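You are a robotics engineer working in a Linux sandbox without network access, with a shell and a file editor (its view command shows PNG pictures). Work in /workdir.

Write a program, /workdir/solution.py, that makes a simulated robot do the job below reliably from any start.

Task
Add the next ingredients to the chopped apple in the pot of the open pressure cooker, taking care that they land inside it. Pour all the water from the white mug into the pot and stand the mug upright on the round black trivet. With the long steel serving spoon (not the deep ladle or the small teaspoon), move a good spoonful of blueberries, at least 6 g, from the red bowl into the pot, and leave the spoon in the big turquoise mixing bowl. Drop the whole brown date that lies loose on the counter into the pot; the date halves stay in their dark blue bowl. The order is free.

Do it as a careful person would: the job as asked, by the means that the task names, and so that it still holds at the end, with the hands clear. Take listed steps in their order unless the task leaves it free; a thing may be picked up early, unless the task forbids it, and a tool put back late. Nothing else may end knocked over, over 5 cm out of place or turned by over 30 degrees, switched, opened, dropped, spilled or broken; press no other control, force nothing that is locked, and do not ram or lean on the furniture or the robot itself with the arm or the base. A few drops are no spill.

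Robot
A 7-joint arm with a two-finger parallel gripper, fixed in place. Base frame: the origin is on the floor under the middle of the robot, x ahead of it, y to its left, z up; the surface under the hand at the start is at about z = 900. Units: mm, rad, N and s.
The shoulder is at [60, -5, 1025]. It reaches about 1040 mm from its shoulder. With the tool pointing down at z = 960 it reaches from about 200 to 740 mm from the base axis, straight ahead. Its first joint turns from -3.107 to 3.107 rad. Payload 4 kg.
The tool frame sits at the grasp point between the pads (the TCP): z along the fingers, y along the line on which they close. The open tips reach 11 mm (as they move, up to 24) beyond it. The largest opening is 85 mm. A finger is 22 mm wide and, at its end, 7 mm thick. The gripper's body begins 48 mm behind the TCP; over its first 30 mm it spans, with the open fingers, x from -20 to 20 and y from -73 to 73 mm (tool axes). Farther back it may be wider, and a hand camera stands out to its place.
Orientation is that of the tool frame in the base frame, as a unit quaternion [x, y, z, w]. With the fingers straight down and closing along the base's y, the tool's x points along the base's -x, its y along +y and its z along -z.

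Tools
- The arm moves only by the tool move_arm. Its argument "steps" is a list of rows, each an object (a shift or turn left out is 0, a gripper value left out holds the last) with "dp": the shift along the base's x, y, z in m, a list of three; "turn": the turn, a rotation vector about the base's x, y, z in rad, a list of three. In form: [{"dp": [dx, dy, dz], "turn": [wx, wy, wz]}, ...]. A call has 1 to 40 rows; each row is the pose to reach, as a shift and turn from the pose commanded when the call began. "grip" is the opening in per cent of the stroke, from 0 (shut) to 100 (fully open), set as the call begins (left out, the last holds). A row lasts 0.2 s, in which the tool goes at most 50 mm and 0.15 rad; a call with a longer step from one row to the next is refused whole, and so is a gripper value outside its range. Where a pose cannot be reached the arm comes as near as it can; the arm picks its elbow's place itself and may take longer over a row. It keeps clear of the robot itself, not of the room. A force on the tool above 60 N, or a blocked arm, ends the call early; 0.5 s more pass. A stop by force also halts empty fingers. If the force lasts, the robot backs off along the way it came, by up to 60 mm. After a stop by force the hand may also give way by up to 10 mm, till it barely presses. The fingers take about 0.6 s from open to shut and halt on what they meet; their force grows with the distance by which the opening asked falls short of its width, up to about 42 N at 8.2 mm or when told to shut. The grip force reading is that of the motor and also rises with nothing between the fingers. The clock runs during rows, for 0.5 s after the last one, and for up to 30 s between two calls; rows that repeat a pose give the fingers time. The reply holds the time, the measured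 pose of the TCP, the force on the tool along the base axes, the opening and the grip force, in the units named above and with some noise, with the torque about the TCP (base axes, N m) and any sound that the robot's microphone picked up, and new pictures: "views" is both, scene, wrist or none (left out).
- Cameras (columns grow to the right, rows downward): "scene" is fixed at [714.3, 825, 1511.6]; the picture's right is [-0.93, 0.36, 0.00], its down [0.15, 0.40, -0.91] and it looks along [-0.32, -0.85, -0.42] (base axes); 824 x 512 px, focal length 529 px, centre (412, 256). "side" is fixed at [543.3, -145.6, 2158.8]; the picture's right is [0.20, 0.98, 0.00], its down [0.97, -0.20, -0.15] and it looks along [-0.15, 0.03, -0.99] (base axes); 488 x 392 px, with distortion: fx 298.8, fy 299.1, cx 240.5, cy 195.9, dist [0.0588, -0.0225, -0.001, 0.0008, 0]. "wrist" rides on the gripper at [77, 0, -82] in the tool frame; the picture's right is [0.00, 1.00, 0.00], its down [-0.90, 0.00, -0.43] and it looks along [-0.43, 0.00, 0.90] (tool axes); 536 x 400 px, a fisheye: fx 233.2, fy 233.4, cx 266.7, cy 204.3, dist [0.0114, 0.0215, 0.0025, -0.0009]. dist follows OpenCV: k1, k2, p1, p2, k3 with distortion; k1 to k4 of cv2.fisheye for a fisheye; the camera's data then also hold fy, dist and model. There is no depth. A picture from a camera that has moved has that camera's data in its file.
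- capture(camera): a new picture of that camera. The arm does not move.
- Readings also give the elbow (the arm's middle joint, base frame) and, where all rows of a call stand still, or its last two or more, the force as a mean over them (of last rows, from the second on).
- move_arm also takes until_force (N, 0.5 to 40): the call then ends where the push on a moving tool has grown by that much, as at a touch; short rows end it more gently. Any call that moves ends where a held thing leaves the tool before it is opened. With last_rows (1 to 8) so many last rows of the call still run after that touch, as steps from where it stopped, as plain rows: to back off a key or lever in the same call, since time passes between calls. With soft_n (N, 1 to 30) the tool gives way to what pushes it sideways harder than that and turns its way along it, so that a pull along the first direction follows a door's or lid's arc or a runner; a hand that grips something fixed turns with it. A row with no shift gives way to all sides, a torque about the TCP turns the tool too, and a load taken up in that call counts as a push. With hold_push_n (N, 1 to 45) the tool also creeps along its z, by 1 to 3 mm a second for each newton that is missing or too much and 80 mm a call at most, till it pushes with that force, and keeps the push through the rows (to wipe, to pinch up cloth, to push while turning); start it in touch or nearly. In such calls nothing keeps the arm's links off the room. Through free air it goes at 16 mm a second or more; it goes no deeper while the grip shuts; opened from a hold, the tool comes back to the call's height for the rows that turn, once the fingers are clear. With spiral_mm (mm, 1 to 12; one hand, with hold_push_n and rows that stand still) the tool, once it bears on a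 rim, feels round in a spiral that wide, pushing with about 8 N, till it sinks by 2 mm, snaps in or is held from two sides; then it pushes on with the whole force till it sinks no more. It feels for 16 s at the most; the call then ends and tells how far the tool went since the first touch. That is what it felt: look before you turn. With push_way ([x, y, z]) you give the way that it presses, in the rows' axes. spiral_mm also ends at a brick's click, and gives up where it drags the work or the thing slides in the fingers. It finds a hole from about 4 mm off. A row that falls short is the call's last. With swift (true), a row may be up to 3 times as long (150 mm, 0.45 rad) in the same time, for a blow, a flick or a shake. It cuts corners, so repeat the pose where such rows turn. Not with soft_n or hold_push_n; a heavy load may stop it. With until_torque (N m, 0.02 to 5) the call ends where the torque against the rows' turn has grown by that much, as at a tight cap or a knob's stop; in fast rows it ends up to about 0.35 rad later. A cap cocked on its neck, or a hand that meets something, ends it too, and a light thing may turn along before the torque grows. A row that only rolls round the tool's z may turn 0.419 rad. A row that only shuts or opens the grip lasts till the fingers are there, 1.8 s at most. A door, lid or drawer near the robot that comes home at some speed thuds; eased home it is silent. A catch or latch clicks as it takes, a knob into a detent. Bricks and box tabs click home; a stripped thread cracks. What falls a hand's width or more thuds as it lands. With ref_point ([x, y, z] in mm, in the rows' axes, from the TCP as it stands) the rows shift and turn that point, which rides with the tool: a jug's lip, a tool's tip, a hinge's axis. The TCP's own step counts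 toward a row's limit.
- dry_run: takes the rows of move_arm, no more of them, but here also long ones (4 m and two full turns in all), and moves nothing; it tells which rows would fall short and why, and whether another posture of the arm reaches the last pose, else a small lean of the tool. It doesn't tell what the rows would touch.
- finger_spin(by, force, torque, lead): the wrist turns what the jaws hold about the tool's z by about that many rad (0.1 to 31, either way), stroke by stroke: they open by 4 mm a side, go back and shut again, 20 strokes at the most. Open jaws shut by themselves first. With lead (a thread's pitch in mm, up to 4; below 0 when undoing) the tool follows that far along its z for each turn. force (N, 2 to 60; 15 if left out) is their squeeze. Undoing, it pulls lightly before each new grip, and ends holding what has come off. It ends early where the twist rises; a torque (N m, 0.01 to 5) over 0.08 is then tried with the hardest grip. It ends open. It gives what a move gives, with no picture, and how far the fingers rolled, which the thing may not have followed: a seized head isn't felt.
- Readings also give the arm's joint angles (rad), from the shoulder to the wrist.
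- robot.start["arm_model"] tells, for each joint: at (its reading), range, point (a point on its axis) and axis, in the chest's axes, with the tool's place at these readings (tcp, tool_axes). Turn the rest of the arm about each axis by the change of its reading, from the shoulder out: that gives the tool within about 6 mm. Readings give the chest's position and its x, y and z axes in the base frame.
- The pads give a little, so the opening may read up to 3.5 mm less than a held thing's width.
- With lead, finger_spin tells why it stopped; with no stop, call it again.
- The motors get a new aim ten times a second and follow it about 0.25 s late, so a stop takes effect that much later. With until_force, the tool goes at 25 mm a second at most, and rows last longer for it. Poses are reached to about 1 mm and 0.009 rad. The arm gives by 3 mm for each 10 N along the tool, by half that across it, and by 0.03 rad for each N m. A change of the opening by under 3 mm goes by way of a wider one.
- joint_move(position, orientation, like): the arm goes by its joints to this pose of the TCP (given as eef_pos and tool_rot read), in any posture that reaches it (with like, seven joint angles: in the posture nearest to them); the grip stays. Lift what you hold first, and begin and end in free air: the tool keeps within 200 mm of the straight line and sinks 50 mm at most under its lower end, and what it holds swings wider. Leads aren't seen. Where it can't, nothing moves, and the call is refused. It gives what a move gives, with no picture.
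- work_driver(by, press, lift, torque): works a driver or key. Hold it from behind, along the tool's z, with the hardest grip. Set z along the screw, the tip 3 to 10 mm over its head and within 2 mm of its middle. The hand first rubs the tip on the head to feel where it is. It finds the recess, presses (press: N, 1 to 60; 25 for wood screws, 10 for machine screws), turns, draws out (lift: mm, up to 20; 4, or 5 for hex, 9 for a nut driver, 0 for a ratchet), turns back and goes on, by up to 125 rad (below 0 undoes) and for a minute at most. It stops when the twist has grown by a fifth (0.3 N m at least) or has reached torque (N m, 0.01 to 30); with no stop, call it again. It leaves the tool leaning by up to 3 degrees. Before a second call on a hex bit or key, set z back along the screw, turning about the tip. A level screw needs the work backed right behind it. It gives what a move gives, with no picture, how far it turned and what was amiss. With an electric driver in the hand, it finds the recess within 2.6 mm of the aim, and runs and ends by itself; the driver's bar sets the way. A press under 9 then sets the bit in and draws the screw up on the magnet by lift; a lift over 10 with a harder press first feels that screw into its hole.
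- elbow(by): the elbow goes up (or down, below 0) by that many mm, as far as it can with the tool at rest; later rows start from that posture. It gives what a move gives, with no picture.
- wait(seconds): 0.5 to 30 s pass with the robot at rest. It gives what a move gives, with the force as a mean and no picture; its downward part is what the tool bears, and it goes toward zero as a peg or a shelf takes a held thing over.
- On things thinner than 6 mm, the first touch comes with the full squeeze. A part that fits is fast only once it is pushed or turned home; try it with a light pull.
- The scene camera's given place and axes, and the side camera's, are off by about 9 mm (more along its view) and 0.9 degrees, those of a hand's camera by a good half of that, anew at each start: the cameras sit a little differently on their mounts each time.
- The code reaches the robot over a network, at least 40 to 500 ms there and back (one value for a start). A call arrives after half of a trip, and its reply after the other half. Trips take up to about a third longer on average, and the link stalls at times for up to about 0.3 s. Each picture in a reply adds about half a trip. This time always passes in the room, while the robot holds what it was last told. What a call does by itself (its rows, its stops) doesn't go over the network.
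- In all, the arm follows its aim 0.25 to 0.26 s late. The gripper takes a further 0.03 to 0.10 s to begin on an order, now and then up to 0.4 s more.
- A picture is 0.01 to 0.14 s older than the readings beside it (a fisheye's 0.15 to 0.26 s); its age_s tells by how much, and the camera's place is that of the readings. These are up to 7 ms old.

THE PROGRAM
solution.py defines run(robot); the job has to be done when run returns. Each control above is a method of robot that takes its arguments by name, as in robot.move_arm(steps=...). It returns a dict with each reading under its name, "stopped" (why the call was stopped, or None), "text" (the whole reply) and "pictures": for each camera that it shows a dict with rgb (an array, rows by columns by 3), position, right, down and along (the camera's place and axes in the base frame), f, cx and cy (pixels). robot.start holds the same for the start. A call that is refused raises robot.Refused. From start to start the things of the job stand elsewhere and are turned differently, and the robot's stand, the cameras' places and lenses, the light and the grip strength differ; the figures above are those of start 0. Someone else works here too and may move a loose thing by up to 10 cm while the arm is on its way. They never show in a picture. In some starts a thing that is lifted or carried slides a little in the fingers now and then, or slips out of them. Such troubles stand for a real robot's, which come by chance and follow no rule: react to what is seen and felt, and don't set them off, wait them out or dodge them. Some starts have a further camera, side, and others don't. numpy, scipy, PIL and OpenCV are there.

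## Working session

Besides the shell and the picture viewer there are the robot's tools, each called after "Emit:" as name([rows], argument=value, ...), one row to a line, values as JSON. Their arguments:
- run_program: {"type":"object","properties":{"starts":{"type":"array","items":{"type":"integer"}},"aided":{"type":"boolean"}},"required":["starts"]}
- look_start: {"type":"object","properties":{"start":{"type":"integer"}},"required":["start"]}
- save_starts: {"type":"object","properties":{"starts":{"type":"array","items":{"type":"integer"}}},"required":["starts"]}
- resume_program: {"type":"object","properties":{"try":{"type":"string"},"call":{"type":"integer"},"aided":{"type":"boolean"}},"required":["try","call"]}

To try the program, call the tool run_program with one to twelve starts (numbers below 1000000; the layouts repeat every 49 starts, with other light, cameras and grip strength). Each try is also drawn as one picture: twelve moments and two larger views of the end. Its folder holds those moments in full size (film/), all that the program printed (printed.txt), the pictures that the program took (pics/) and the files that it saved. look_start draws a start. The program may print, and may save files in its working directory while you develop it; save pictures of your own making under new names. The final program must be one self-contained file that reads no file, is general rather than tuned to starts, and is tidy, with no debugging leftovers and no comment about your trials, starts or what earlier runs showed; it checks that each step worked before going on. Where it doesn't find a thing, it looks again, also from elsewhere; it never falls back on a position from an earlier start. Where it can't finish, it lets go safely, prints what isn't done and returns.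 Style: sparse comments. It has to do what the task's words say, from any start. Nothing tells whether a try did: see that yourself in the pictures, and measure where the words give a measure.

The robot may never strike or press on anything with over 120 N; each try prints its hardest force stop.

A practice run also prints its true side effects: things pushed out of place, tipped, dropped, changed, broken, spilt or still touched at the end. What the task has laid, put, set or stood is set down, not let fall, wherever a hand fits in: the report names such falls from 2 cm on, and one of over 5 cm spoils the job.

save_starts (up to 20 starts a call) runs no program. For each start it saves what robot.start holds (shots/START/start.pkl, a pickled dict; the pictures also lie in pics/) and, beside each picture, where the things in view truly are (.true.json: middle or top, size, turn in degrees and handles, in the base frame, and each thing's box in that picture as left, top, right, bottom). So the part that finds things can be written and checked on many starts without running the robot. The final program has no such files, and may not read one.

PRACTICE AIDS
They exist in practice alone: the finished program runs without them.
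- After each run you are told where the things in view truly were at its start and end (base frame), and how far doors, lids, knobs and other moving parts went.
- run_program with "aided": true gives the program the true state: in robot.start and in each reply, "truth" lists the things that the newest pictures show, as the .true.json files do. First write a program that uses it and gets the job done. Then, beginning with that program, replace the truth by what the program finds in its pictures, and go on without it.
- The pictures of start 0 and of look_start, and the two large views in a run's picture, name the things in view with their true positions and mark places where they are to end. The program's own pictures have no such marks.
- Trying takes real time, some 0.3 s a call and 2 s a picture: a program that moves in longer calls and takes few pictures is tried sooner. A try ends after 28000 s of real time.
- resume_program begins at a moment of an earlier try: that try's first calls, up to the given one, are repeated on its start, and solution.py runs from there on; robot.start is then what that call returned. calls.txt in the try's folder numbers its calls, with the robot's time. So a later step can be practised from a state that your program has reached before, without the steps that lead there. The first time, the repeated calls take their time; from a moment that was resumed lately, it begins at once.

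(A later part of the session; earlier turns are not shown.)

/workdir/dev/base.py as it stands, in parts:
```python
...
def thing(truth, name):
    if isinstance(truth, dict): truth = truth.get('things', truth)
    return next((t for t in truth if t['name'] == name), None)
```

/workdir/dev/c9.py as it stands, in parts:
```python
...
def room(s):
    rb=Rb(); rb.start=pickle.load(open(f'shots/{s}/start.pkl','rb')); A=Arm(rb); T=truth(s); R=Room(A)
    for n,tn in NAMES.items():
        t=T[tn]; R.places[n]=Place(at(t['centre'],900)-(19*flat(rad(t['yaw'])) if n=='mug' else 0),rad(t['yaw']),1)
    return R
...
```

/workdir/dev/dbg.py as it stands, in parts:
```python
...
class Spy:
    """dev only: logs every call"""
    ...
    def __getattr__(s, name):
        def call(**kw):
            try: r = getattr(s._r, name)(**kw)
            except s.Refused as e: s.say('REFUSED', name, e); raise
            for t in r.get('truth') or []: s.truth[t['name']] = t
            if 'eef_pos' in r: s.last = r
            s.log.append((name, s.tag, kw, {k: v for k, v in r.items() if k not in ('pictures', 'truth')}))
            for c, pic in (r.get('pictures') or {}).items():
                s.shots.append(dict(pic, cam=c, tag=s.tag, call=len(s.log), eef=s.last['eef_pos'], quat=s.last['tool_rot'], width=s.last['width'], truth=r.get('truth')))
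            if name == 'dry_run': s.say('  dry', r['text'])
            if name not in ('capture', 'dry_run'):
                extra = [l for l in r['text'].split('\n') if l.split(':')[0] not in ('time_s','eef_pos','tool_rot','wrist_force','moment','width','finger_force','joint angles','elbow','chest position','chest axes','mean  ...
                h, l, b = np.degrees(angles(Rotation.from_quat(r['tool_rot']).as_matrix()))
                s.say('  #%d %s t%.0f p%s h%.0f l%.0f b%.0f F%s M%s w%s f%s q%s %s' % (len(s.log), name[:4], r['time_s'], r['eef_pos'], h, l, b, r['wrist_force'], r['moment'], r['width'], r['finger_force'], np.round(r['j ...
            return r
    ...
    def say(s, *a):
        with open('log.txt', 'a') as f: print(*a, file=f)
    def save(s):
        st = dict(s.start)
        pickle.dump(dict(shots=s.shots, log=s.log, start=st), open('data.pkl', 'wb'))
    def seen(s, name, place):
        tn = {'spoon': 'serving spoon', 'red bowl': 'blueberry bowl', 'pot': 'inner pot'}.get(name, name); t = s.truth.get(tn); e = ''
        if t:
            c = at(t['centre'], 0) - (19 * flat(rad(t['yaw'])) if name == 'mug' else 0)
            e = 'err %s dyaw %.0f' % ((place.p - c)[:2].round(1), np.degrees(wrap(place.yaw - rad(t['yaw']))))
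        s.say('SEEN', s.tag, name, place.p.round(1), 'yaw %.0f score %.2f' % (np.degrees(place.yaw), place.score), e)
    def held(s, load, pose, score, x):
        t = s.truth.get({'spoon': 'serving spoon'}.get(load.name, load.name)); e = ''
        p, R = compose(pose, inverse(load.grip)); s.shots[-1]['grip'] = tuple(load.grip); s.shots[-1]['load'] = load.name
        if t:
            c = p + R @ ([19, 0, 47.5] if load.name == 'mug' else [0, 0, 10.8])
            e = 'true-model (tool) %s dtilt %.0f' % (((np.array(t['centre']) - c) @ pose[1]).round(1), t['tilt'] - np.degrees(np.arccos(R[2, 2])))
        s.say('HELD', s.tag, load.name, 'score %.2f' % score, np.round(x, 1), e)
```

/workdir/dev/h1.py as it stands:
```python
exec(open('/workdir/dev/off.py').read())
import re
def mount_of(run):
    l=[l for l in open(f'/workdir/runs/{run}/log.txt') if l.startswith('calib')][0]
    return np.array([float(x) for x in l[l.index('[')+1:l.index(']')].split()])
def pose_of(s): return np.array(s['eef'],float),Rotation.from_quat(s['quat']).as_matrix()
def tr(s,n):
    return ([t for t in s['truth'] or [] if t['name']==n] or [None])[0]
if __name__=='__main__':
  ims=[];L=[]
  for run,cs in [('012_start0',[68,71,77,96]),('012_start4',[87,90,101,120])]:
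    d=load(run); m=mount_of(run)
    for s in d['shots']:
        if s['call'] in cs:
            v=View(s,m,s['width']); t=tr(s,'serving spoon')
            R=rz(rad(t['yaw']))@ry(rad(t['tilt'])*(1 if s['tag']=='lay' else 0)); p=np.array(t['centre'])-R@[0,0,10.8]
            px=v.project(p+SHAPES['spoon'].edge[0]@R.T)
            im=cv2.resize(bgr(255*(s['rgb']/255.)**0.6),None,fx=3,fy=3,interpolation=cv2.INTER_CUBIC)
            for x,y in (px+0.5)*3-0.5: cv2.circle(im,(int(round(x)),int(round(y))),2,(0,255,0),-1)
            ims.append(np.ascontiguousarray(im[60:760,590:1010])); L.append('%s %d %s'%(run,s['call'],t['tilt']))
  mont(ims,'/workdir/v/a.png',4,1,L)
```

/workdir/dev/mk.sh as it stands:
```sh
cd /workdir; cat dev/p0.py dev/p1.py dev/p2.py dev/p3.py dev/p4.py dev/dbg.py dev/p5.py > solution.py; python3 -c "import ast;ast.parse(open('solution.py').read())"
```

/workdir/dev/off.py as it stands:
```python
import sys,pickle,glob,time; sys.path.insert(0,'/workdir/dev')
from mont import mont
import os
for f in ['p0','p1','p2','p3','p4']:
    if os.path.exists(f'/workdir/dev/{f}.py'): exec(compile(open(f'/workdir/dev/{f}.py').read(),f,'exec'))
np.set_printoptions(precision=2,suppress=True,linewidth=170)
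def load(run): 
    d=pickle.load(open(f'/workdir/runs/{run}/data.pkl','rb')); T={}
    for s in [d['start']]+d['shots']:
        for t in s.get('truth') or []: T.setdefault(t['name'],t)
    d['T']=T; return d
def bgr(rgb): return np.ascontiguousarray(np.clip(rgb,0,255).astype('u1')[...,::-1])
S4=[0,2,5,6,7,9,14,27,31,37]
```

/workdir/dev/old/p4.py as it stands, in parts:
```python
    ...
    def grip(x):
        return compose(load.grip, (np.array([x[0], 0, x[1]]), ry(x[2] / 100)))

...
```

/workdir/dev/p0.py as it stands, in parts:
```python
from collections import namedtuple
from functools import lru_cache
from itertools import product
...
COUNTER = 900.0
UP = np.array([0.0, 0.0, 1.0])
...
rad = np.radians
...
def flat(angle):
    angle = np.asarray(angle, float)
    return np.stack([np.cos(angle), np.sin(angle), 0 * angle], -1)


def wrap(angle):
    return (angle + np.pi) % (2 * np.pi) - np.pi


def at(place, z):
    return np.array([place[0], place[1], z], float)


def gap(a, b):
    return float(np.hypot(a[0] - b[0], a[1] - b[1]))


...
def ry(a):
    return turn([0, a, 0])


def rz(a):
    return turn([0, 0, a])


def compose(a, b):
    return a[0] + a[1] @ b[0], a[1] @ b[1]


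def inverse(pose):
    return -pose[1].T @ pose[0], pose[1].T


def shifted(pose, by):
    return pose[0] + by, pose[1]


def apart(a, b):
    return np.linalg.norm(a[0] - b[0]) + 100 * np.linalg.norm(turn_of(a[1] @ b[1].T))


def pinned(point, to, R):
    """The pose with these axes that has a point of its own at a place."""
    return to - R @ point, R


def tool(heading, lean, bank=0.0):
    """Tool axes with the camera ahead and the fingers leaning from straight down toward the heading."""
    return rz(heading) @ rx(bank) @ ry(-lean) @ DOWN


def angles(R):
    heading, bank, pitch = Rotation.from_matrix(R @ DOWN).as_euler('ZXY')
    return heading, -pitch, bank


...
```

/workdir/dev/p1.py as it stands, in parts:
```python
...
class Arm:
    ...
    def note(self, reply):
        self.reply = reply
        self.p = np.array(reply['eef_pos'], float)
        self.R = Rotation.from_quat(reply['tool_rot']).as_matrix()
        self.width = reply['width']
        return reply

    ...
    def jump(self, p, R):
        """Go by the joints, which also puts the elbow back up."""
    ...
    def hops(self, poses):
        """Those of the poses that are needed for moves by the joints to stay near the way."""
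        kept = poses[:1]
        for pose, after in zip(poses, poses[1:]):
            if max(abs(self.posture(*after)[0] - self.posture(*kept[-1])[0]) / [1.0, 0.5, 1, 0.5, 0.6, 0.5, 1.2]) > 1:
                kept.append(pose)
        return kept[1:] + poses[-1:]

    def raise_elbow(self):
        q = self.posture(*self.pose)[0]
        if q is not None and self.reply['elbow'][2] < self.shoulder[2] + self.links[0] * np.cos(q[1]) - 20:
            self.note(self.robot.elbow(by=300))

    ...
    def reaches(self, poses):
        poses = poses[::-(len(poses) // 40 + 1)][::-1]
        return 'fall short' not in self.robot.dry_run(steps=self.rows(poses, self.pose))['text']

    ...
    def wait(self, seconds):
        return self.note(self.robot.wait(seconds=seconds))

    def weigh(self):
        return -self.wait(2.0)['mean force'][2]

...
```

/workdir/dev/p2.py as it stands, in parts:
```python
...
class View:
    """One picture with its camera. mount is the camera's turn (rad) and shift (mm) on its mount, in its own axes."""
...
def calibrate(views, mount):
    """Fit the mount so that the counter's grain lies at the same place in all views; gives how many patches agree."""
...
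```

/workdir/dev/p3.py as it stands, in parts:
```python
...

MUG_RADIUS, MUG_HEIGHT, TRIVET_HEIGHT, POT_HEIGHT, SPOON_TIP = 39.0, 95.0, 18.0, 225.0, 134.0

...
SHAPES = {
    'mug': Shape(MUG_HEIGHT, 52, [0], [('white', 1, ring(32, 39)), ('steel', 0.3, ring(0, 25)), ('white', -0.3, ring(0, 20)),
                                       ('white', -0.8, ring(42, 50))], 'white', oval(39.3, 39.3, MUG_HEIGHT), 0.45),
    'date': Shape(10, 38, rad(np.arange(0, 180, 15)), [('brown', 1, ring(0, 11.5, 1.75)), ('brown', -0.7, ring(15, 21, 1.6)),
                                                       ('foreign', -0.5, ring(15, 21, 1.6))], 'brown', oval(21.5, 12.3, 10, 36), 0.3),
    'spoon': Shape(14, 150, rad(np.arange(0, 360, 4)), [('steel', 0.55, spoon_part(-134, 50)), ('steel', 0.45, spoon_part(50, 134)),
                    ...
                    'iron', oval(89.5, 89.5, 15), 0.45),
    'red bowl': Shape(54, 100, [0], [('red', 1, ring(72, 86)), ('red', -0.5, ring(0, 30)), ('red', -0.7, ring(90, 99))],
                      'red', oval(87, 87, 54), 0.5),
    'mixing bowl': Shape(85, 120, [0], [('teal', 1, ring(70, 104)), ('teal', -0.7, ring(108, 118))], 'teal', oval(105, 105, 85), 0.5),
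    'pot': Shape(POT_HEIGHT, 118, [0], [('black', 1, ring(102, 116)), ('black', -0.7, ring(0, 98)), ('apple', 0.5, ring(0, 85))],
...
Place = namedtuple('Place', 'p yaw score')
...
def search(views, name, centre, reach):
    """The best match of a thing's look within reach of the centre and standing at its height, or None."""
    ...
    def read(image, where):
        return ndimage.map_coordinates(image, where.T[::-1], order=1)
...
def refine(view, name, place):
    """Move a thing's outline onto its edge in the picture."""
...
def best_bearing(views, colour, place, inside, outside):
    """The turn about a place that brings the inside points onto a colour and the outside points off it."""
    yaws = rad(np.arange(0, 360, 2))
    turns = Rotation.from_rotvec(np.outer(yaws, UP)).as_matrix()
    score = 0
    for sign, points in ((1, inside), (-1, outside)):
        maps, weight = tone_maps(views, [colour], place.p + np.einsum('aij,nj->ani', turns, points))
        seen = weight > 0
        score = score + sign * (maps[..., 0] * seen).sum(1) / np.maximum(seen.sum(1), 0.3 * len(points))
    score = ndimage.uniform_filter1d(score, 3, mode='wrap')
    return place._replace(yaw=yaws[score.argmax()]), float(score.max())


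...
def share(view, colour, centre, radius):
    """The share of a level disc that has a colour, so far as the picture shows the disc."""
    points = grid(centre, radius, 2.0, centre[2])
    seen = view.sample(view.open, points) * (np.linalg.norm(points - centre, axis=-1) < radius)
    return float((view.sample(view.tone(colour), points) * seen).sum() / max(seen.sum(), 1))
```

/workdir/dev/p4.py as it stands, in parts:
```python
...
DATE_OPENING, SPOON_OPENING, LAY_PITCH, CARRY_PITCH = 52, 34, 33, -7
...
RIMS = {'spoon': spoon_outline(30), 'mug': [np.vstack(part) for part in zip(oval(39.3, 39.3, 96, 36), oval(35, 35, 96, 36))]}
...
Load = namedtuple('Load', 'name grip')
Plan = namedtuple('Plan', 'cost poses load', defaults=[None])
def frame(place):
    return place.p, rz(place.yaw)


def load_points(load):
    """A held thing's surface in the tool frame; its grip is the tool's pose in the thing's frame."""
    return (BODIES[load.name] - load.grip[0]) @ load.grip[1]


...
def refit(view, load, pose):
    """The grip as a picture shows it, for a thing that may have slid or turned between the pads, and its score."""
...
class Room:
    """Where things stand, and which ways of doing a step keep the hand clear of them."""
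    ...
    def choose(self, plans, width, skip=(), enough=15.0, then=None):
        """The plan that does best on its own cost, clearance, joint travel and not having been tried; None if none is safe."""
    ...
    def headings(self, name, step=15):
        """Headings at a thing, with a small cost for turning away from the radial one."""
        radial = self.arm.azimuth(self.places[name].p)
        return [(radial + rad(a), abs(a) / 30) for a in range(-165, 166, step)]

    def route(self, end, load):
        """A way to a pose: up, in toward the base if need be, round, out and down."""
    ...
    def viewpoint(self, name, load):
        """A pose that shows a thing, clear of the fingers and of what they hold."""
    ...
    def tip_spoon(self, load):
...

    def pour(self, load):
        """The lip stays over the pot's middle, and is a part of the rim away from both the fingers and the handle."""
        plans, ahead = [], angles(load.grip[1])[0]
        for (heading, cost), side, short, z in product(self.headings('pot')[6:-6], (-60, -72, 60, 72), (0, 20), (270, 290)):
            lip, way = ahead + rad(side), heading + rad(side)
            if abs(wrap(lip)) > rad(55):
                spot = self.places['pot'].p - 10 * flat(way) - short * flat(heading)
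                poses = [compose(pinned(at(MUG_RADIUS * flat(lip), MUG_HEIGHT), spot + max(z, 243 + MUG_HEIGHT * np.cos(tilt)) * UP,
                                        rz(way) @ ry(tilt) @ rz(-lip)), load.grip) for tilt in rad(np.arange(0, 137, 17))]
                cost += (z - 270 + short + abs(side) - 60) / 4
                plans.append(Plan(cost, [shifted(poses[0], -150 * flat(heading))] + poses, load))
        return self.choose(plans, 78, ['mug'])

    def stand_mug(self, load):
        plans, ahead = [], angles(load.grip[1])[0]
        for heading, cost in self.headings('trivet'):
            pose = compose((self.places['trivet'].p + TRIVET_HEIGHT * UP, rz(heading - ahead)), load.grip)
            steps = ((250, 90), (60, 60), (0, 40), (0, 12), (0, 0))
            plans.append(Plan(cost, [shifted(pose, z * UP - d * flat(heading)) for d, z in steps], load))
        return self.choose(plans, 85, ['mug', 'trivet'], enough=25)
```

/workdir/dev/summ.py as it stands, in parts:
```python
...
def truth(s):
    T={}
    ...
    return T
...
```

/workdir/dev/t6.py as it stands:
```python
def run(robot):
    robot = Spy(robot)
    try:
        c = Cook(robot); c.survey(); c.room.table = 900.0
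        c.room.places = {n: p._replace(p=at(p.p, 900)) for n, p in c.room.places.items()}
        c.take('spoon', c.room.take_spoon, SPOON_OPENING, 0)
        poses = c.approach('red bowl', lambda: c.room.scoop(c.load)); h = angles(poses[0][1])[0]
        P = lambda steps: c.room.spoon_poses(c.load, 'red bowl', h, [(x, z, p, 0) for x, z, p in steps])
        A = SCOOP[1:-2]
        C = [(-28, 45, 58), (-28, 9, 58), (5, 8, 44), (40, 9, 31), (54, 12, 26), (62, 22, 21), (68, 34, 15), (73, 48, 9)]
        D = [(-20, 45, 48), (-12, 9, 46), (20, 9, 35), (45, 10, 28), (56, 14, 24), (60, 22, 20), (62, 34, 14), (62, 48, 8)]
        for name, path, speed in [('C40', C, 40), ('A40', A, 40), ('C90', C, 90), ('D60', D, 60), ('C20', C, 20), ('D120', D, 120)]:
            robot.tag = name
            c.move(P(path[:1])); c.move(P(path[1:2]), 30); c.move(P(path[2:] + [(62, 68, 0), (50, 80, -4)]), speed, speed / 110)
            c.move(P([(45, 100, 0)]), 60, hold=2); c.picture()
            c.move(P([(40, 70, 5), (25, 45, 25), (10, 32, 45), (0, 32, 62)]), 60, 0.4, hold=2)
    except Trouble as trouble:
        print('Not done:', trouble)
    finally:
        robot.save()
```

```bash
cd /workdir; python3 - <<'E'
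p4=open('dev/p4.py').read()
a=p4.index('    def pour('); b=p4.index('    def stand_mug(')
p4=p4[:a]+'''    def pour(self, load):
        """The lip stays over the pot's middle, and is a part of the rim away from both the fingers and the handle."""
        plans, ahead, tilts = [], angles(load.grip[1])[0], rad(np.arange(0, 137, 17))
        lifts = np.maximum(MUG_HEIGHT * np.cos(tilts) - 27, 0) + np.maximum(-110 * np.cos(tilts) - 27, 0)
        for (heading, cost), side, short, z in product(self.headings('pot')[6:-6], (-60, -72, 60, 72), (0, 20), (270, 290)):
            lip, way = ahead + rad(side), heading + rad(side)
            if abs(wrap(lip)) > rad(55):
                spot = self.places['pot'].p - 10 * flat(way) - short * flat(heading)
                poses = [compose(pinned(at(MUG_RADIUS * flat(lip), MUG_HEIGHT), spot + (z + lift) * UP,
                                        rz(way) @ ry(tilt) @ rz(-lip)), load.grip) for tilt, lift in zip(tilts, lifts)]
                cost += (z - 270 + short + abs(side) - 60) / 4
                plans.append(Plan(cost, [shifted(poses[0], -150 * flat(heading))] + poses, load))
        return self.choose(plans, 78, ['mug'])

'''+p4[b:]
open('dev/p4.py','w').write(p4)
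E
timeout 500 python3 dev/c9.py | awk '{print}' | cut -c1-2,97-200
```

```text
 0c 6.5 h -86 l 55 a  26|c 3.5 h -11|c 2.0 h  60 1s
 1c 4.0 h  90 l 55 a   0|c 0.5 h  18|c 2.0 h  60 1s
 2c 1.5 h   7 l 55 a   9|c 0.5 h  18|c 1.7 h  45 0s
 3c10.3 h  44 l 50 a 180|c 0.5 h  18|c 2.0 h  60 1s
 4c11.0 h -25 l 50 a 180|c 5.5 h -19|c 1.5 h  45 1s
 5c 3.0 h -26 l 55 a  -9|c 1.0 h -33|c 1.8 h  45 1s
 6c 4.2 h -80 l 55 a   0|c 3.0 h  -3|c 1.5 h  45 1s
 7c 3.0 h  63 l 55 a   0|c 0.5 h  18|c 2.0 h  60 1s
 8c 2.2 h  25 l 55 a   9|c 0.5 h  18|c 2.0 h  60 1s
 9c 3.4 h -76 l 55 a   0|c 0.5 h  18|c 2.0 h  60 1s
10c 1.5 h  21 l 55 a   0|c 1.0 h -33|c 1.5 h  45 1s
11c 2.5 h -49 l 55 a   0|c 0.5 h  18|c 2.0 h  60 1s
12c 3.9 h  51 l 55 a   0|c 0.5 h  18|c 6.4 h  60 1s
13c10.1 h  39 l 50 a 180|c 0.5 h  18|c 2.0 h  60 1s
14c 6.9 h-102 l 55 a  26|c 3.0 h   3|c 2.0 h  60 1s
15c 6.7 h  80 l 55 a -45|c 1.0 h -33|c 2.0 h  60 1s
16c 5.8 h  89 l 55 a -27|c 1.0 h -33|c 2.0 h  60 1s
17c 3.4 h  77 l 54 a   0|c 0.5 h  18|c 2.0 h  60 1s
18c 3.8 h -32 l 55 a -26|c 1.0 h -33|c 2.0 h  60 1s
19c 1.9 h -34 l 55 a   0|c 0.5 h  18|c 1.7 h  45 1s
20c 1.9 h -11 l 55 a  -9|c 1.0 h -33|c 2.0 h  60 1s
21c 1.6 h -23 l 55 a   0|c 0.5 h -18|c 2.0 h  60 1s
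22c 9.0 h   6 l 50 a 180|c 0.5 h  18|c 2.0 h  60 0s
23c 1.6 h  25 l 54 a   0|c 0.5 h  18|c 2.0 h  60 1s
24c 3.8 h  87 l 55 a   0|c 0.5 h  18|c 2.0 h  60 1s
25c 8.3 h -87 l 55 a  53|c 3.5 h -11|c 2.0 h  60 0s
26c 4.2 h  78 l 55 a  -9|c 1.0 h -33|c 2.0 h  60 1s
27c 7.4 h -79 l 55 a  45|c 3.5 h -11|c 2.0 h  60 1s
28c 9.5 h  21 l 50 a 180|c 0.5 h  18|c 2.0 h  60 1s
29c 9.3 h  92 l 55 a -53|c 1.0 h -33|c 7.2 h  60 1s
30c10.9 h  22 l 50 a 180|c 5.5 h -19|c 1.5 h  45 1s
31c 2.7 h -33 l 54 a  -9|c 1.0 h -33|c 2.0 h  60 1s
32c 3.1 h -29 l 55 a -18|c 1.0 h -33|c 2.0 h  60 1s
33c 9.8 h  28 l 50 a 180|c 0.5 h  18|c 2.0 h  60 1s
34c 2.4 h -45 l 55 a   0|c 0.5 h  18|c 2.0 h  60 1s
35c 9.3 h -15 l 50 a 180|c 0.5 h  18|c 2.0 h  60 1s
36c 3.0 h -63 l 54 a   0|c 1.0 h -33|c 1.5 h  45 0s
37c 3.4 h  67 l 55 a   0|c 0.5 h -18|c 3.2 h  60 1s
38c 9.8 h -29 l 49 a 180|c 0.5 h  18|c 2.0 h  60 0s
```

```bash
cd /workdir; python3 - <<'E'
p4=open('dev/p4.py').read()
p4=p4.replace("(0, 20), (270, 290)):","(0, 20), (270, 290, 310)):")
p4=p4.replace('''                plans.append(Plan(cost, [shifted(poses[0], -150 * flat(heading))] + poses, load))
''','''                poses.insert(0, shifted(poses[0], -150 * flat(heading)))
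                plans += [Plan(cost, poses, load), Plan(cost + 25, poses[:-1], load)]
''')
open('dev/p4.py','w').write(p4)
E
cat > dev/p5.py <<'E'


# ---------------------------------------------------------------- the job

class Trouble(Exception):
    pass


def need(value, trouble):
    if not value:
        raise Trouble(trouble)
    return value


# opening round the thing and on it, the widths that tell that it is held, and the least slide that is acted on
Grasp = namedtuple('Grasp', 'opening squeeze least most play')
GRASPS = {'date': Grasp(DATE_OPENING, 15, 17, 34, None), 'spoon': Grasp(SPOON_OPENING, 0, 5, 22, 5),
          'mug': Grasp(85, 0, 68, 83, 12)}
# places to look from: azimuth, radius, height, turn of the heading, lean
LOOK_ROUND = [(a, 400, 350, 0, 50) for a in (-45, 0, 45)] + [(a, 400, 350, 0, 20) for a in (60, 25, -10, -45, -80)]
LOOK_AGAIN = [(a, 340, 400, 0, 5) for a in (-100, -60, -20, 20, 60)] + [(a, 380, 420, 0, 42) for a in (80, 20, -20, -70)]
SPOONFUL = 15


class Cook:
    def __init__(self, robot):
        self.robot, self.arm = robot, Arm(robot)
        self.room = Room(self.arm)
        self.mount = np.zeros(6)
        self.load, self.filled = None, False
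        self.view, self.origin, self.way_in = None, None, []
        self.berries, self.full_weight = 0, None

    # moving

    def holds(self, name):
        return GRASPS[name].least < self.arm.width < GRASPS[name].most

    def check(self, free=True):
        if not free:
            self.arm.wait(0.6)
        if self.load and not self.holds(self.load.name):
            name, self.load, self.filled = self.load.name, None, False
            self.room.places[name] = Place(at(self.arm.p, COUNTER), 0, 0)
            raise Trouble('the %s slipped out' % name)
        need(free, 'the arm was stopped')

    def move(self, poses, speed=120.0, spin=0.45, **options):
        self.check(self.arm.move(poses, speed, spin, **options))

    def feel(self, poses, force=2.5):
        """Move gently; true if something was touched on the way."""
        free = self.arm.move(poses, 25, 0.25, ramp=0, until_force=force)
        if not free:
            self.arm.wait(0.6)
        self.check()
        return not free

    def travel(self, pose, then=()):
        if apart(pose, self.arm.pose) > 40:
            poses = need(self.room.route(pose, self.load), 'there is no free way')
            if self.filled and self.arm.reaches(poses + list(then)):
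                return self.move(poses, hold=1)
            if poses[0][0][2] > self.arm.p[2] + 2:
                self.move(poses[:1])
            self.arm.raise_elbow()
            for hop in self.arm.hops(poses[:-1]):
                self.check(self.arm.jump(*hop))
        self.move([pose], hold=1)

    def back_out(self):
        """Return along the way by which the hand came to a thing."""
        poses, self.way_in = self.way_in, []
        if poses:
            nearest = np.argmin([apart(pose, self.arm.pose) for pose in poses])
            self.move(poses[max(nearest - 1, 0)::-1], 90, hold=1)

    # looking

    def picture(self):
        held = [load_points(self.load)] if self.load else []
        self.view = View(self.robot.capture(camera='wrist')['pictures']['wrist'], self.mount, self.arm.width, held)
        self.robot.note(self)  # DEV
        return self.view

    def sweep(self, stops):
        views = []
        for azimuth, radius, height, heading, lean in stops:
            lean = angles(self.load.grip[1])[1] if self.filled else rad(lean)
            pose = at(self.arm.shoulder + radius * flat(rad(azimuth)), COUNTER + height), tool(rad(azimuth + heading), lean)
            if 'mug' in self.room.places or self.load:
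                self.travel(pose)
            else:
                self.check(self.arm.jump(*pose))
                self.arm.wait(0.5)
            views.append(self.picture())
        return views

    def locate(self, views, name, centre=None, reach=None):
        if centre is None:
            centre, reach = at(self.arm.shoulder, COUNTER), 950 if name == 'pot' else 800
        place = search(views, name, centre, reach)
        if place:
            if len(views) == 1:
                place = refine(views[0], name, place)
            finder = {'mug': mug_handle, 'pot': cooker_lid}.get(name)
            self.room.places[name] = finder(views, place) if finder else place
            self.robot.seen(name, self.room.places[name])  # DEV
        return place

    def survey(self):
        """Look over the counter, calibrate the camera on these views, and locate everything."""
        views = []
        for stops in (LOOK_ROUND, LOOK_AGAIN):
            views += self.sweep(stops)
            pot = search(views, 'pot', at(self.arm.shoulder, COUNTER), 950)
            if pot:
                a = np.degrees(self.arm.azimuth(pot.p))
                views += self.sweep([(a - 45, 450, 250, 75, 15), (a - 25, 360, 250, 0, 0), (a - 30, 420, 250, -75, 15)])
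                agreeing = calibrate(views, self.mount)
                self.robot.say('calib', agreeing, self.mount.round(5))  # DEV
                if all([self.locate(views, name) for name in SHAPES]) and agreeing > 150:
                    return
        need('pot' in self.room.places, 'the pot was not found')

    def find(self, name):
        """Look for a thing where it was last seen, then from elsewhere, and then all over the counter."""
        self.robot.tag = 'find ' + name  # DEV
        for attempt in range(3):
            if attempt == 2 or name not in self.room.places:
                need(self.locate(self.sweep(LOOK_AGAIN), name), 'the %s was not found' % name)
            plan = self.room.viewpoint(name, self.load)
            if plan:
                self.travel(plan.poses[0])
                if self.locate([self.picture()], name, self.room.places[name].p, 140):
                    return
                self.room.tried.append(plan.poses[0])
        raise Trouble('the %s was not found' % name)

    def confirm(self, name):
        """A thing's place in a new picture, or None if it is not where it was."""
        old = self.room.places[name]
        new = refine(self.picture(), name, old)
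        self.robot.seen(name, new)  # DEV
        return new if new.score > 0.3 and gap(new.p, old.p) < 8 else None

    def note_slide(self):
        """Correct the grip and the way ahead if the last picture shows the load to have slid."""
        old = self.load
        if not old or old.name not in RIMS:
            return False
        new, score = refit(self.view, old, self.arm.pose)
        slide = np.linalg.norm(load_points(new) - load_points(old), axis=1).max()
        self.robot.held(old, new, self.arm.pose, score, slide)  # DEV
        if score < 0.55 or slide < GRASPS[old.name].play:
            return False
        self.load = new
        self.way_in[:] = [compose(compose(pose, inverse(old.grip)), new.grip) for pose in self.way_in]
        return True

    def watch(self, name):
        if not self.confirm(name): self.robot.say('WOULD RAISE', name)  # DEV
        self.note_slide()

    def approach(self, name, planner):
        """Go to the start of a plan for a thing and look again from there; gives the plan's poses."""
        if not self.load or name not in self.room.places:
            self.find(name)
        for _ in range(4):
            poses = need(planner(), 'there is no room at the ' + name).poses
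            self.robot.tag = 'near ' + name  # DEV
            self.travel(poses[0], poses[1:])
            place = self.confirm(name)
            slid = self.note_slide()
            if not place:
                self.find(name)
            elif not slid:
                change = compose(frame(place), inverse(frame(self.room.places[name])))
                self.room.places[name] = place
                self.way_in = [compose(change, pose) for pose in poses]
                return self.way_in
        raise Trouble('the %s is not where it was' % name)

    # handling

    def take(self, name):
        self.arm.grip(GRASPS[name].opening)
        poses = self.approach(name, getattr(self.room, 'take_' + name))
        self.robot.tag = 'take ' + name  # DEV
        for pose in poses[1:]:
            self.feel([pose])
            need(self.confirm(name), 'the %s was moved' % name)
            need(np.linalg.norm(self.arm.p - pose[0]) < 4, 'something is in the way at the ' + name)
        self.arm.grip(GRASPS[name].squeeze)
        need(self.holds(name), 'the %s was missed' % name)
        self.origin = self.room.places.pop(name)
        p, R = compose(inverse(frame(self.origin)), self.arm.pose)
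        heading, lean, _ = angles(R)
        heading *= name == 'mug'
        self.load = Load(name, (at(flat(heading) * (p @ flat(heading)), p[2]), tool(heading, lean)))
        self.filled, self.way_in = name == 'mug', []
        self.move([shifted(self.arm.pose, 40 * UP)], 60, hold=1)
        if name in RIMS:
            self.picture()
            self.note_slide()

    def let_go(self):
        """Open on a load that has been set down, and lift the hand off it."""
        name, self.load, self.filled, self.way_in = self.load.name, None, False, []
        self.arm.grip(GRASPS[name].opening)
        back = -flat(angles(self.arm.R)[0]) * (name == 'mug')
        self.move([shifted(self.arm.pose, d * back + z * UP) for d, z in ((42, 8), (60, 110))], 70, hold=1)

    def put_back(self):
        """Set the load down where it was taken, or else on what lies below it."""
        name = self.load.name
        pose = compose(frame(self.origin), self.load.grip)
        with suppress(Trouble):
            self.back_out()
            self.travel(shifted(pose, 60 * UP))
        if self.load:
            self.feel([(at(self.arm.p, pose[0][2] - 3), self.arm.R)], 3)
            self.room.places[name] = self.origin
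            self.let_go()

    # the steps

    def date_in_pot(self):
        return share(self.view, 'brown', self.room.places['pot'].p + APPLE_HEIGHT * UP, 85)

    def drop_date(self):
        poses = self.approach('pot', lambda: self.room.drop_date(self.load))
        self.robot.tag = 'drop'  # DEV
        before = self.date_in_pot()
        if self.arm.move(poses[1:], 120, 0.45, hold=1):
            self.arm.grip(DATE_OPENING)
        else:
            need(self.arm.wait(0.6)['width'] < GRASPS['date'].least, 'the arm was stopped')
        self.load = None
        self.back_out()
        self.picture()
        self.robot.say('DATE', before, self.date_in_pot())  # DEV

    def scoop(self):
        poses = self.approach('red bowl', lambda: self.room.scoop(self.load))
        self.robot.tag = 'scoop'  # DEV
        self.room.tried.append(poses[0])
        self.move(poses[1:3], 80, hold=1)
        self.watch('red bowl')
        self.move(poses[3:4], 80, hold=1)
        self.watch('red bowl')
        self.move(poses[4:5], 30)
        self.move(poses[5:], 45, 0.4, hold=1)
        self.filled, self.way_in = True, []
        return self.count_berries()

    def count_berries(self):
        self.picture()
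        self.note_slide()
        return 20

    def spoon_berries(self):
        if not self.filled:
            self.scoop()
        poses = self.approach('pot', lambda: self.room.tip_spoon(self.load))
        self.robot.tag = 'tip'  # DEV
        self.move(poses[1:3], 80)
        self.move(poses[3:], 80, 0.35, hold=4)
        self.filled = False
        self.back_out()
        self.count_berries()

    def lay_spoon(self):
        poses = self.approach('mixing bowl', lambda: self.room.lay_spoon(self.load))
        self.robot.tag = 'lay'  # DEV
        bowl = self.room.places['mixing bowl'].p + 15 * UP
        self.move(poses[1:2], 80, hold=1)
        self.watch('mixing bowl')
        self.feel(poses[2:3])
        self.watch('mixing bowl')
        self.feel(poses[3:])
        p, R = compose(self.arm.pose, inverse(self.load.grip))
        self.room.clutter += [(*(p + s * R[:, 0])[:2], 0, 15, (p + s * R[:, 0])[2] + 10 - COUNTER) for s in range(-134, 0, 20)]
        self.let_go()
        self.robot.say('LAID', share(self.picture(), 'teal', bowl, 70))  # DEV

    def pour_water(self):
        poses = self.approach('pot', lambda: self.room.pour(self.load))
        self.robot.tag = 'pour'  # DEV
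        self.full_weight = self.full_weight or self.arm.weigh()
        self.move(poses[1:3], 80, 0.3)
        self.move(poses[3:8], 80, 0.18)
        self.move(poses[8:], 80, 0.3, hold=15)
        self.picture()  # DEV
        self.back_out()
        self.robot.say('WEIGHT', self.full_weight, self.arm.weigh())  # DEV
        self.filled = False

    def stand_mug(self):
        poses = self.approach('trivet', lambda: self.room.stand_mug(self.load))
        self.robot.tag = 'stand'  # DEV
        self.move(poses[1:2], 100, hold=1)
        self.watch('trivet')
        self.move(poses[2:3], 60, hold=1)
        self.watch('trivet')
        need(self.feel([shifted(poses[-1], -15 * UP)], 3), 'the mug did not meet the trivet')
        self.let_go()
        trivet = refine(self.picture(), 'trivet', self.room.places['trivet'])
        self.robot.seen('trivet', trivet)  # DEV
        mug = self.locate([self.view], 'mug', trivet.p + TRIVET_HEIGHT * UP, 120)

    def attempt(self, name, step):
        """Do a step with a thing in the hand, taking it up again if need be; true if the step worked."""
        for _ in range(5):
            try:
                self.room.tried += self.way_in[:1]
                if self.way_in and not self.load:
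                    self.arm.grip(GRASPS[name].opening)
                self.back_out()
                if not self.load:
                    self.take(name)
                step()
                return True
            except (Trouble, self.robot.Refused) as trouble:
                print('Trouble:', trouble)
                self.robot.say('TROUBLE', trouble)  # DEV
                self.picture()  # DEV
        return False


def run(robot):
    robot = Spy(robot)  # DEV
    cook = Cook(robot)
    jobs = {'date': [(cook.drop_date, 'drop the date into the pot')],
            'spoon': [(cook.spoon_berries, 'spoon blueberries into the pot'), (cook.lay_spoon, 'leave the spoon in the mixing bowl')],
            'mug': [(cook.pour_water, 'pour the water into the pot'), (cook.stand_mug, 'stand the mug on the trivet')]}
    try:
        cook.survey()
        for name, steps in 2 * list(jobs.items()):
            while steps and cook.attempt(name, steps[0][0]):
                steps.pop(0)
            if cook.load:
                cook.put_back()
        cook.back_out()
    except (Trouble, robot.Refused) as trouble:
        print('Trouble:', trouble)
    finally: robot.save()  # DEV
    left = [what for steps in jobs.values() for _, what in steps]
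    print('Not done: ' + '; '.join(left) if left else 'All done.')
E
python3 - <<'E'
s=open('/workdir/dev/p0.py').read()
s=s.replace("from functools import","from contextlib import suppress\nfrom functools import"); open('/workdir/dev/p0.py','w').write(s)
s=open('/workdir/dev/p3.py').read()
s=s.replace("MUG_RADIUS, MUG_HEIGHT, TRIVET_HEIGHT, POT_HEIGHT, SPOON_TIP = 39.0, 95.0, 18.0, 225.0, 134.0","MUG_RADIUS, MUG_HEIGHT, TRIVET_HEIGHT, POT_HEIGHT, APPLE_HEIGHT, SPOON_TIP = 39.0, 95.0, 18.0, 225.0, 155.0, 134.0")
s=s.replace("return place._replace(yaw=yaws[score.argmax()]), float(score.max())","return place._replace(yaw=yaws[score.argmax()])")
open('/workdir/dev/p3.py','w').write(s)
s=open('/workdir/dev/dbg.py').read()
s=s[:s.index('    def held(')]+'''    def note(s, cook):
        if cook.load: s.shots[-1].update(grip=tuple(cook.load.grip), load=cook.load.name)
        s.shots[-1]['mount'] = cook.mount.copy(); s.shots[-1]['places'] = {n: tuple(p) for n, p in cook.room.places.items()}
    def held(s, old, new, pose, score, slide):
        t = s.truth.get({'spoon': 'serving spoon'}.get(old.name, old.name)); e = ''
        for load in (old, new):
            p, R = compose(pose, inverse(load.grip)); c = p + R @ ([19, 0, 47.5] if load.name == 'mug' else [0, 0, 10.8])
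            if t: e += ' | %s dtilt %.0f' % ((np.array(t['centre']) - c).round(0), t['tilt'] - np.degrees(np.arccos(R[2, 2])))
        s.shots[-1]['fit'] = tuple(new.grip)
        s.say('HELD', s.tag, old.name, 'score %.2f slide %.1f' % (score, slide), e)
'''
s=s.replace("if t:\n            c = at(t['centre'], 0)","if t:\n            c = at(t['centre'], 0)")
open('/workdir/dev/dbg.py','w').write(s)
E
sh dev/mk.sh; python3 - <<'E'
exec(open('/workdir/dev/h1.py').read().split("if __name__")[0])
for run in ['012_start0']:
    d=load(run); m=mount_of(run)
    for s in d['shots']:
        if s.get('load'):
            n=s['load']; L=Load(n,s['grip']); pose=pose_of(s); v=View(s,m,s['width']); t=tr(s,{'spoon':'serving spoon'}.get(n,n))
            t0=time.time(); L2,sc=refit(v,L,pose); o=''
            for l in (L,L2):
                p,R=compose(pose,inverse(l.grip)); c=p+R@([19,0,47.5] if n=='mug' else [0,0,10.8])
                if t: o+=' | %s dt %.0f'%(((np.array(t['centre'])-c)).round(1),t['tilt']-np.degrees(np.arccos(R[2,2])))
            print(s['call'],s['tag'],'%.2f'%sc,o,'%.1f'%np.linalg.norm(load_points(L2) - load_points(L), axis=1).max(),'%.1fs'%(time.time()-t0))
E
```

```text
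71 take spoon 0.68  | [0.2 0.2 0.3] dt 1 | [0.9 1.6 0. ] dt -1 5.1 0.3s
77 scoop 0.89  | [-0.5  0.8  0.4] dt 0 | [-0.9  2.1  0.4] dt 0 1.8 0.2s
81 scoop 0.87  | [-0.8  0.1  0.7] dt 2 | [-1.6  1.6 -0.2] dt 1 2.9 0.2s
85 tip 0.86  | [-0.9  0.2 -0. ] dt 6 | [-1.7  1.   0.1] dt 0 14.0 0.2s
88 tip 0.81  | [-0.8 -0.3  0.4] dt 1 | [-1.7  0.9  0.6] dt -2 15.2 0.2s
90 tip 0.82  | [-1.5  0.2 -0.1] dt 6 | [-2.6  0.7 -0.2] dt -1 15.7 0.2s
96 lay 0.89  | [-2.   0.4 -0.1] dt 10 | [-0.2  0.8 -0. ] dt 1 23.8 0.2s
118 take mug 0.72  | [ 1.  -0.6 -0.3] dt -0 | [-1.4 -2.   0.1] dt -5 8.1 0.5s
122 pour 0.73  | [-0.3  0.8  0.3] dt -0 | [-1.   1.9 -2.3] dt -4 7.5 0.3s
126 pour 0.63  | [-1.  -0.2 -0.8] dt -0 | [-3.9  2.8  0.2] dt 2 12.9 0.4s
136 stand 0.75  | [-1.   0.4  0.2] dt -0 | [-1.8  0.5 -1.2] dt -2 3.9 0.3s
```

Emit:
run_program(starts=[3,8,12,6], aided=true)

```text
start 3: the program ran to its end; ended at 328 s after 150 calls; force stops 0; side effects: none; picture: runs/014_start3/film.png
truly, at the start (base frame, mm): mug middle [431.0, -369.0, 947.0], turned -179.0 degrees; inner pot middle [782.0, -150.0, 1056.0], turned -57.0 degrees; trivet middle [390.0, -30.0, 909.0], turned -90.0 degrees; serving spoon middle [263.0, -324.0, 911.0], turned -83.0 degrees; blueberry bowl middle [480.0, 190.0, 928.0], turned -90.0 degrees; mixing bowl middle [280.0, 140.0, 943.0], turned -90.0 degrees; date middle [421.0, -248.0, 910.0], turned 73.0 degrees; pressure key middle [659.0, -186.0, 1053.0], slid to -0.0 (shut 0.0, open 2.0); steam key middle [659.0, -186.0, 1032.0], slid to -0.0 (shut 0.0, open 2.0); stop key middle [659.0, -186.0, 1004.0], slid to -0.0 (shut 0.0, open 2.0); spatula middle [567.0, -35.0, 927.0], turned 64.0 degrees; apple piece middle [715.0, -126.0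, 1047.0], turned -58.0 degrees; apple piece middle [717.0, -178.0, 1040.0], turned 76.0 degrees; apple piece middle [722.0, -144.0, 1025.0], turned -108.0 degrees; apple piece middle [735.0, -176.0, 1057.0], turned 129.0 degrees; minutes dial middle [669.0, -225.0, 976.0], turned to 0.0 degrees (shut 0.0, open 270.0)
truly, at the end (base frame, mm): mug middle [386.0, -32.0, 965.0], turned -125.0 degrees; inner pot middle [782.0, -150.0, 1056.0], turned -57.0 degrees; trivet middle [390.0, -30.0, 909.0], turned -90.0 degrees; serving spoon middle [207.0, 137.0, 972.0], turned 2.0 degrees; blueberry bowl middle [480.0, 187.0, 928.0], turned -91.0 degrees; mixing bowl middle [280.0, 140.0, 943.0], turned -90.0 degrees; date middle [808.0, -152.0, 1055.0], turned -42.0 degrees; spatula middle [567.0, -35.0, 927.0], turned 64.0 degrees; pressure key middle [659.0, -186.0, 1053.0], slid to -0.0 (shut 0.0, open 2.0); steam key middle [659.0, -186.0, 1032.0], slid to -0.0 (shut 0.0, open 2.0); stop key middle [659.0, -186.0, 1004.0], slid to -0.0 (shut 0.0, open 2.0); apple piece middle [715.0, -126.0, 1047.0], turned -58.0 degrees; minutes dial middle [669.0, -225.0, 976.0], turned to 0.0 degrees (shut 0.0, open 270.0); apple piece middle [722.0, -144.0, 1025.0], turned -108.0 degrees; apple piece middle [717.0, -178.0, 1040.0], turned 76.0 degrees; apple piece middle [728.0, -126.0, 1004.0], turned 172.0 degrees
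truly, parts that move: pressure key slides from 0 (shut) to 2 (open) mm: -0 at the start, -0 to -0 on the way, -0 at the end; steam key slides from 0 (shut) to 2 (open) mm: -0 at the start, -0 to -0 on the way, -0 at the end; stop key slides from 0 (shut) to 2 (open) mm: -0 at the start, -0 to -0 on the way, -0 at the end; minutes dial turns from 0 (shut) to 270 (open) degrees: 0 at the start, 0 to 0 on the way, 0 at the end; simmer key slides from 0 (shut) to 2 (open) mm: -0 at the start, -0 to -0 on the way, -0 at the end; warm key slides from 0 (shut) to 2 (open) mm: -0 at the start, -0 to -0 on the way, -0 at the end; start key slides from 0 (shut) to 2 (open) mm: -0 at the start, -0 to -0 on the way, -0 at the end; dial turns from 0 (shut) to 355 (open) degrees: 0 at the start, 0 to 0 on the way, 0 at the end
All done.

start 8: the program ran to its end; ended at 329 s after 147 calls; force stops 0; side effects: none; picture: runs/014_start8/film.png
truly, at the start (base frame, mm): mug middle [305.0, -475.0, 947.0], turned -47.0 degrees; inner pot middle [782.0, -150.0, 1056.0], turned -57.0 degrees; trivet middle [390.0, -30.0, 909.0], turned -90.0 degrees; serving spoon middle [231.0, -255.0, 911.0], turned -78.0 degrees; blueberry bowl middle [480.0, 190.0, 928.0], turned -90.0 degrees; mixing bowl middle [280.0, 140.0, 943.0], turned -90.0 degrees; date middle [376.0, -214.0, 910.0], turned -66.0 degrees; spatula middle [567.0, -35.0, 927.0], turned 64.0 degrees; date bowl middle [643.0, 92.0, 919.0], turned -90.0 degrees; date half middle [653.0, 107.0, 912.0], turned 26.0 degrees; date half middle [653.0, 73.0, 912.0], turned 0.0 degrees; apple piece middle [715.0, -126.0, 1047.0], turned -58.0 degrees; apple piece middle [752.0, -95.0, 1050.0], turned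 -147.0 degrees; apple piece middle [741.0, -105.0, 1031.0], turned -137.0 degrees; pressure key middle [659.0, -186.0, 1053.0], slid to -0.0 (shut 0.0, open 2.0); steam key middle [659.0, -186.0, 1032.0], slid to -0.0 (shut 0.0, open 2.0)
truly, at the end (base frame, mm): mug middle [403.0, -15.0, 965.0], turned 46.0 degrees; inner pot middle [782.0, -150.0, 1056.0], turned -57.0 degrees; trivet middle [390.0, -30.0, 909.0], turned -90.0 degrees; serving spoon middle [212.0, 137.0, 970.0], turned 2.0 degrees; blueberry bowl middle [480.0, 190.0, 928.0], turned -90.0 degrees; mixing bowl middle [280.0, 140.0, 943.0], turned -90.0 degrees; date middle [817.0, -143.0, 1051.0], turned -98.0 degrees; spatula middle [567.0, -35.0, 927.0], turned 64.0 degrees; pressure key middle [659.0, -186.0, 1053.0], slid to -0.0 (shut 0.0, open 2.0); steam key middle [659.0, -186.0, 1032.0], slid to -0.0 (shut 0.0, open 2.0); stop key middle [659.0, -186.0, 1004.0], slid to -0.0 (shut 0.0, open 2.0); apple piece middle [715.0, -126.0, 1047.0], turned -58.0 degrees; minutes dial middle [669.0, -225.0, 976.0], turned to 0.0 degrees (shut 0.0, open 270.0); apple piece middle [722.0, -144.0, 1025.0], turned -108.0 degrees; apple piece middle [717.0, -178.0, 1039.0], turned 75.0 degrees; date bowl middle [643.0, 92.0, 919.0], turned -90.0 degrees
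truly, parts that move: pressure key slides from 0 (shut) to 2 (open) mm: -0 at the start, -0 to -0 on the way, -0 at the end; steam key slides from 0 (shut) to 2 (open) mm: -0 at the start, -0 to -0 on the way, -0 at the end; stop key slides from 0 (shut) to 2 (open) mm: -0 at the start, -0 to -0 on the way, -0 at the end; minutes dial turns from 0 (shut) to 270 (open) degrees: 0 at the start, 0 to 0 on the way, 0 at the end; simmer key slides from 0 (shut) to 2 (open) mm: -0 at the start, -0 to -0 on the way, -0 at the end; warm key slides from 0 (shut) to 2 (open) mm: -0 at the start, -0 to -0 on the way, -0 at the end; start key slides from 0 (shut) to 2 (open) mm: -0 at the start, -0 to -0 on the way, -0 at the end; dial turns from 0 (shut) to 355 (open) degrees: 0 at the start, 0 to 0 on the way, 0 at the end
All done.

start 12: the program ran to its end; ended at 3 s after 3 calls; force stops 0; side effects: none; picture: runs/014_start12/film.png
truly, at the start (base frame, mm): mug middle [437.0, -249.0, 947.0], turned 16.0 degrees; inner pot middle [782.0, -100.0, 1056.0], turned -57.0 degrees; trivet middle [307.0, -3.0, 909.0], turned 1.0 degrees; serving spoon middle [244.0, -255.0, 911.0], turned 75.0 degrees; blueberry bowl middle [523.0, 346.0, 928.0], turned -90.0 degrees; mixing bowl middle [278.0, 241.0, 943.0], turned 87.0 degrees; date middle [350.0, -159.0, 910.0], turned 45.0 degrees; spatula middle [567.0, 15.0, 927.0], turned 64.0 degrees; stop key middle [659.0, -136.0, 1004.0], slid to -0.0 (shut 0.0, open 2.0); apple piece middle [715.0, -76.0, 1047.0], turned -58.0 degrees; minutes dial middle [669.0, -175.0, 976.0], turned to 0.0 degrees (shut 0.0, open 270.0); apple piece middle [722.0, -94.0, 1025.0], turned -108.0 degrees; apple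 piece middle [741.0, -55.0, 1031.0], turned -137.0 degrees; apple piece middle [735.0, -126.0, 1057.0], turned 129.0 degrees; date bowl middle [643.0, 142.0, 919.0], turned -90.0 degrees; date half middle [653.0, 123.0, 912.0], turned 0.0 degrees
truly, at the end (base frame, mm): mug middle [437.0, -249.0, 947.0], turned 16.0 degrees; inner pot middle [782.0, -100.0, 1056.0], turned -57.0 degrees; trivet middle [307.0, -3.0, 909.0], turned 1.0 degrees; serving spoon middle [244.0, -255.0, 911.0], turned 75.0 degrees; blueberry bowl middle [523.0, 346.0, 928.0], turned -90.0 degrees; mixing bowl middle [278.0, 241.0, 943.0], turned 87.0 degrees; date middle [350.0, -159.0, 910.0], turned 45.0 degrees; pressure key middle [659.0, -136.0, 1053.0], slid to -0.0 (shut 0.0, open 2.0); spatula middle [567.0, 15.0, 927.0], turned 64.0 degrees; minutes dial middle [669.0, -175.0, 976.0], turned to 0.0 degrees (shut 0.0, open 270.0); apple piece middle [715.0, -76.0, 1047.0], turned -58.0 degrees; apple piece middle [722.0, -94.0, 1025.0], turned -108.0 degrees; apple piece middle [735.0, -126.0, 1057.0], turned 129.0 degrees; apple piece middle [741.0, -55.0, 1031.0], turned -137.0 degrees; apple piece middle [751.0, -94.0, 1055.0], turned -113.0 degrees; apple piece middle [752.0, -45.0, 1050.0], turned -147.0 degrees
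truly, parts that move: stop key slides from 0 (shut) to 2 (open) mm: -0 at the start, -0 to -0 on the way, -0 at the end; minutes dial turns from 0 (shut) to 270 (open) degrees: 0 at the start, 0 to 0 on the way, 0 at the end; pressure key slides from 0 (shut) to 2 (open) mm: -0 at the start, -0 to -0 on the way, -0 at the end
Trouble: the arm was stopped
Not done: drop the date into the pot; spoon blueberries into the pot; leave the spoon in the mixing bowl; pour the water into the pot; stand the mug on the trivet

start 6: the program ran to its end; ended at 3 s after 3 calls; force stops 0; side effects: none; picture: runs/014_start6/film.png
truly, at the start (base frame, mm): mug middle [56.0, -589.0, 947.0], turned -169.0 degrees; inner pot middle [482.0, -695.0, 1056.0], turned -102.0 degrees; trivet middle [290.0, -332.0, 909.0], turned -135.0 degrees; serving spoon middle [49.0, -403.0, 911.0], turned -135.0 degrees; blueberry bowl middle [509.0, -240.0, 928.0], turned -135.0 degrees; mixing bowl middle [332.0, -134.0, 943.0], turned -135.0 degrees; date middle [145.0, -462.0, 910.0], turned 35.0 degrees
truly, at the end (base frame, mm): mug middle [56.0, -589.0, 947.0], turned -169.0 degrees; inner pot middle [482.0, -695.0, 1056.0], turned -102.0 degrees; trivet middle [290.0, -332.0, 909.0], turned -135.0 degrees; serving spoon middle [49.0, -403.0, 911.0], turned -135.0 degrees; blueberry bowl middle [509.0, -240.0, 928.0], turned -135.0 degrees; mixing bowl middle [332.0, -134.0, 943.0], turned -135.0 degrees; date middle [145.0, -462.0, 910.0], turned 35.0 degrees
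Trouble: the arm was stopped
Not done: drop the date into the pot; spoon blueberries into the pot; leave the spoon in the mixing bowl; pour the water into the pot; stand the mug on the trivet
```

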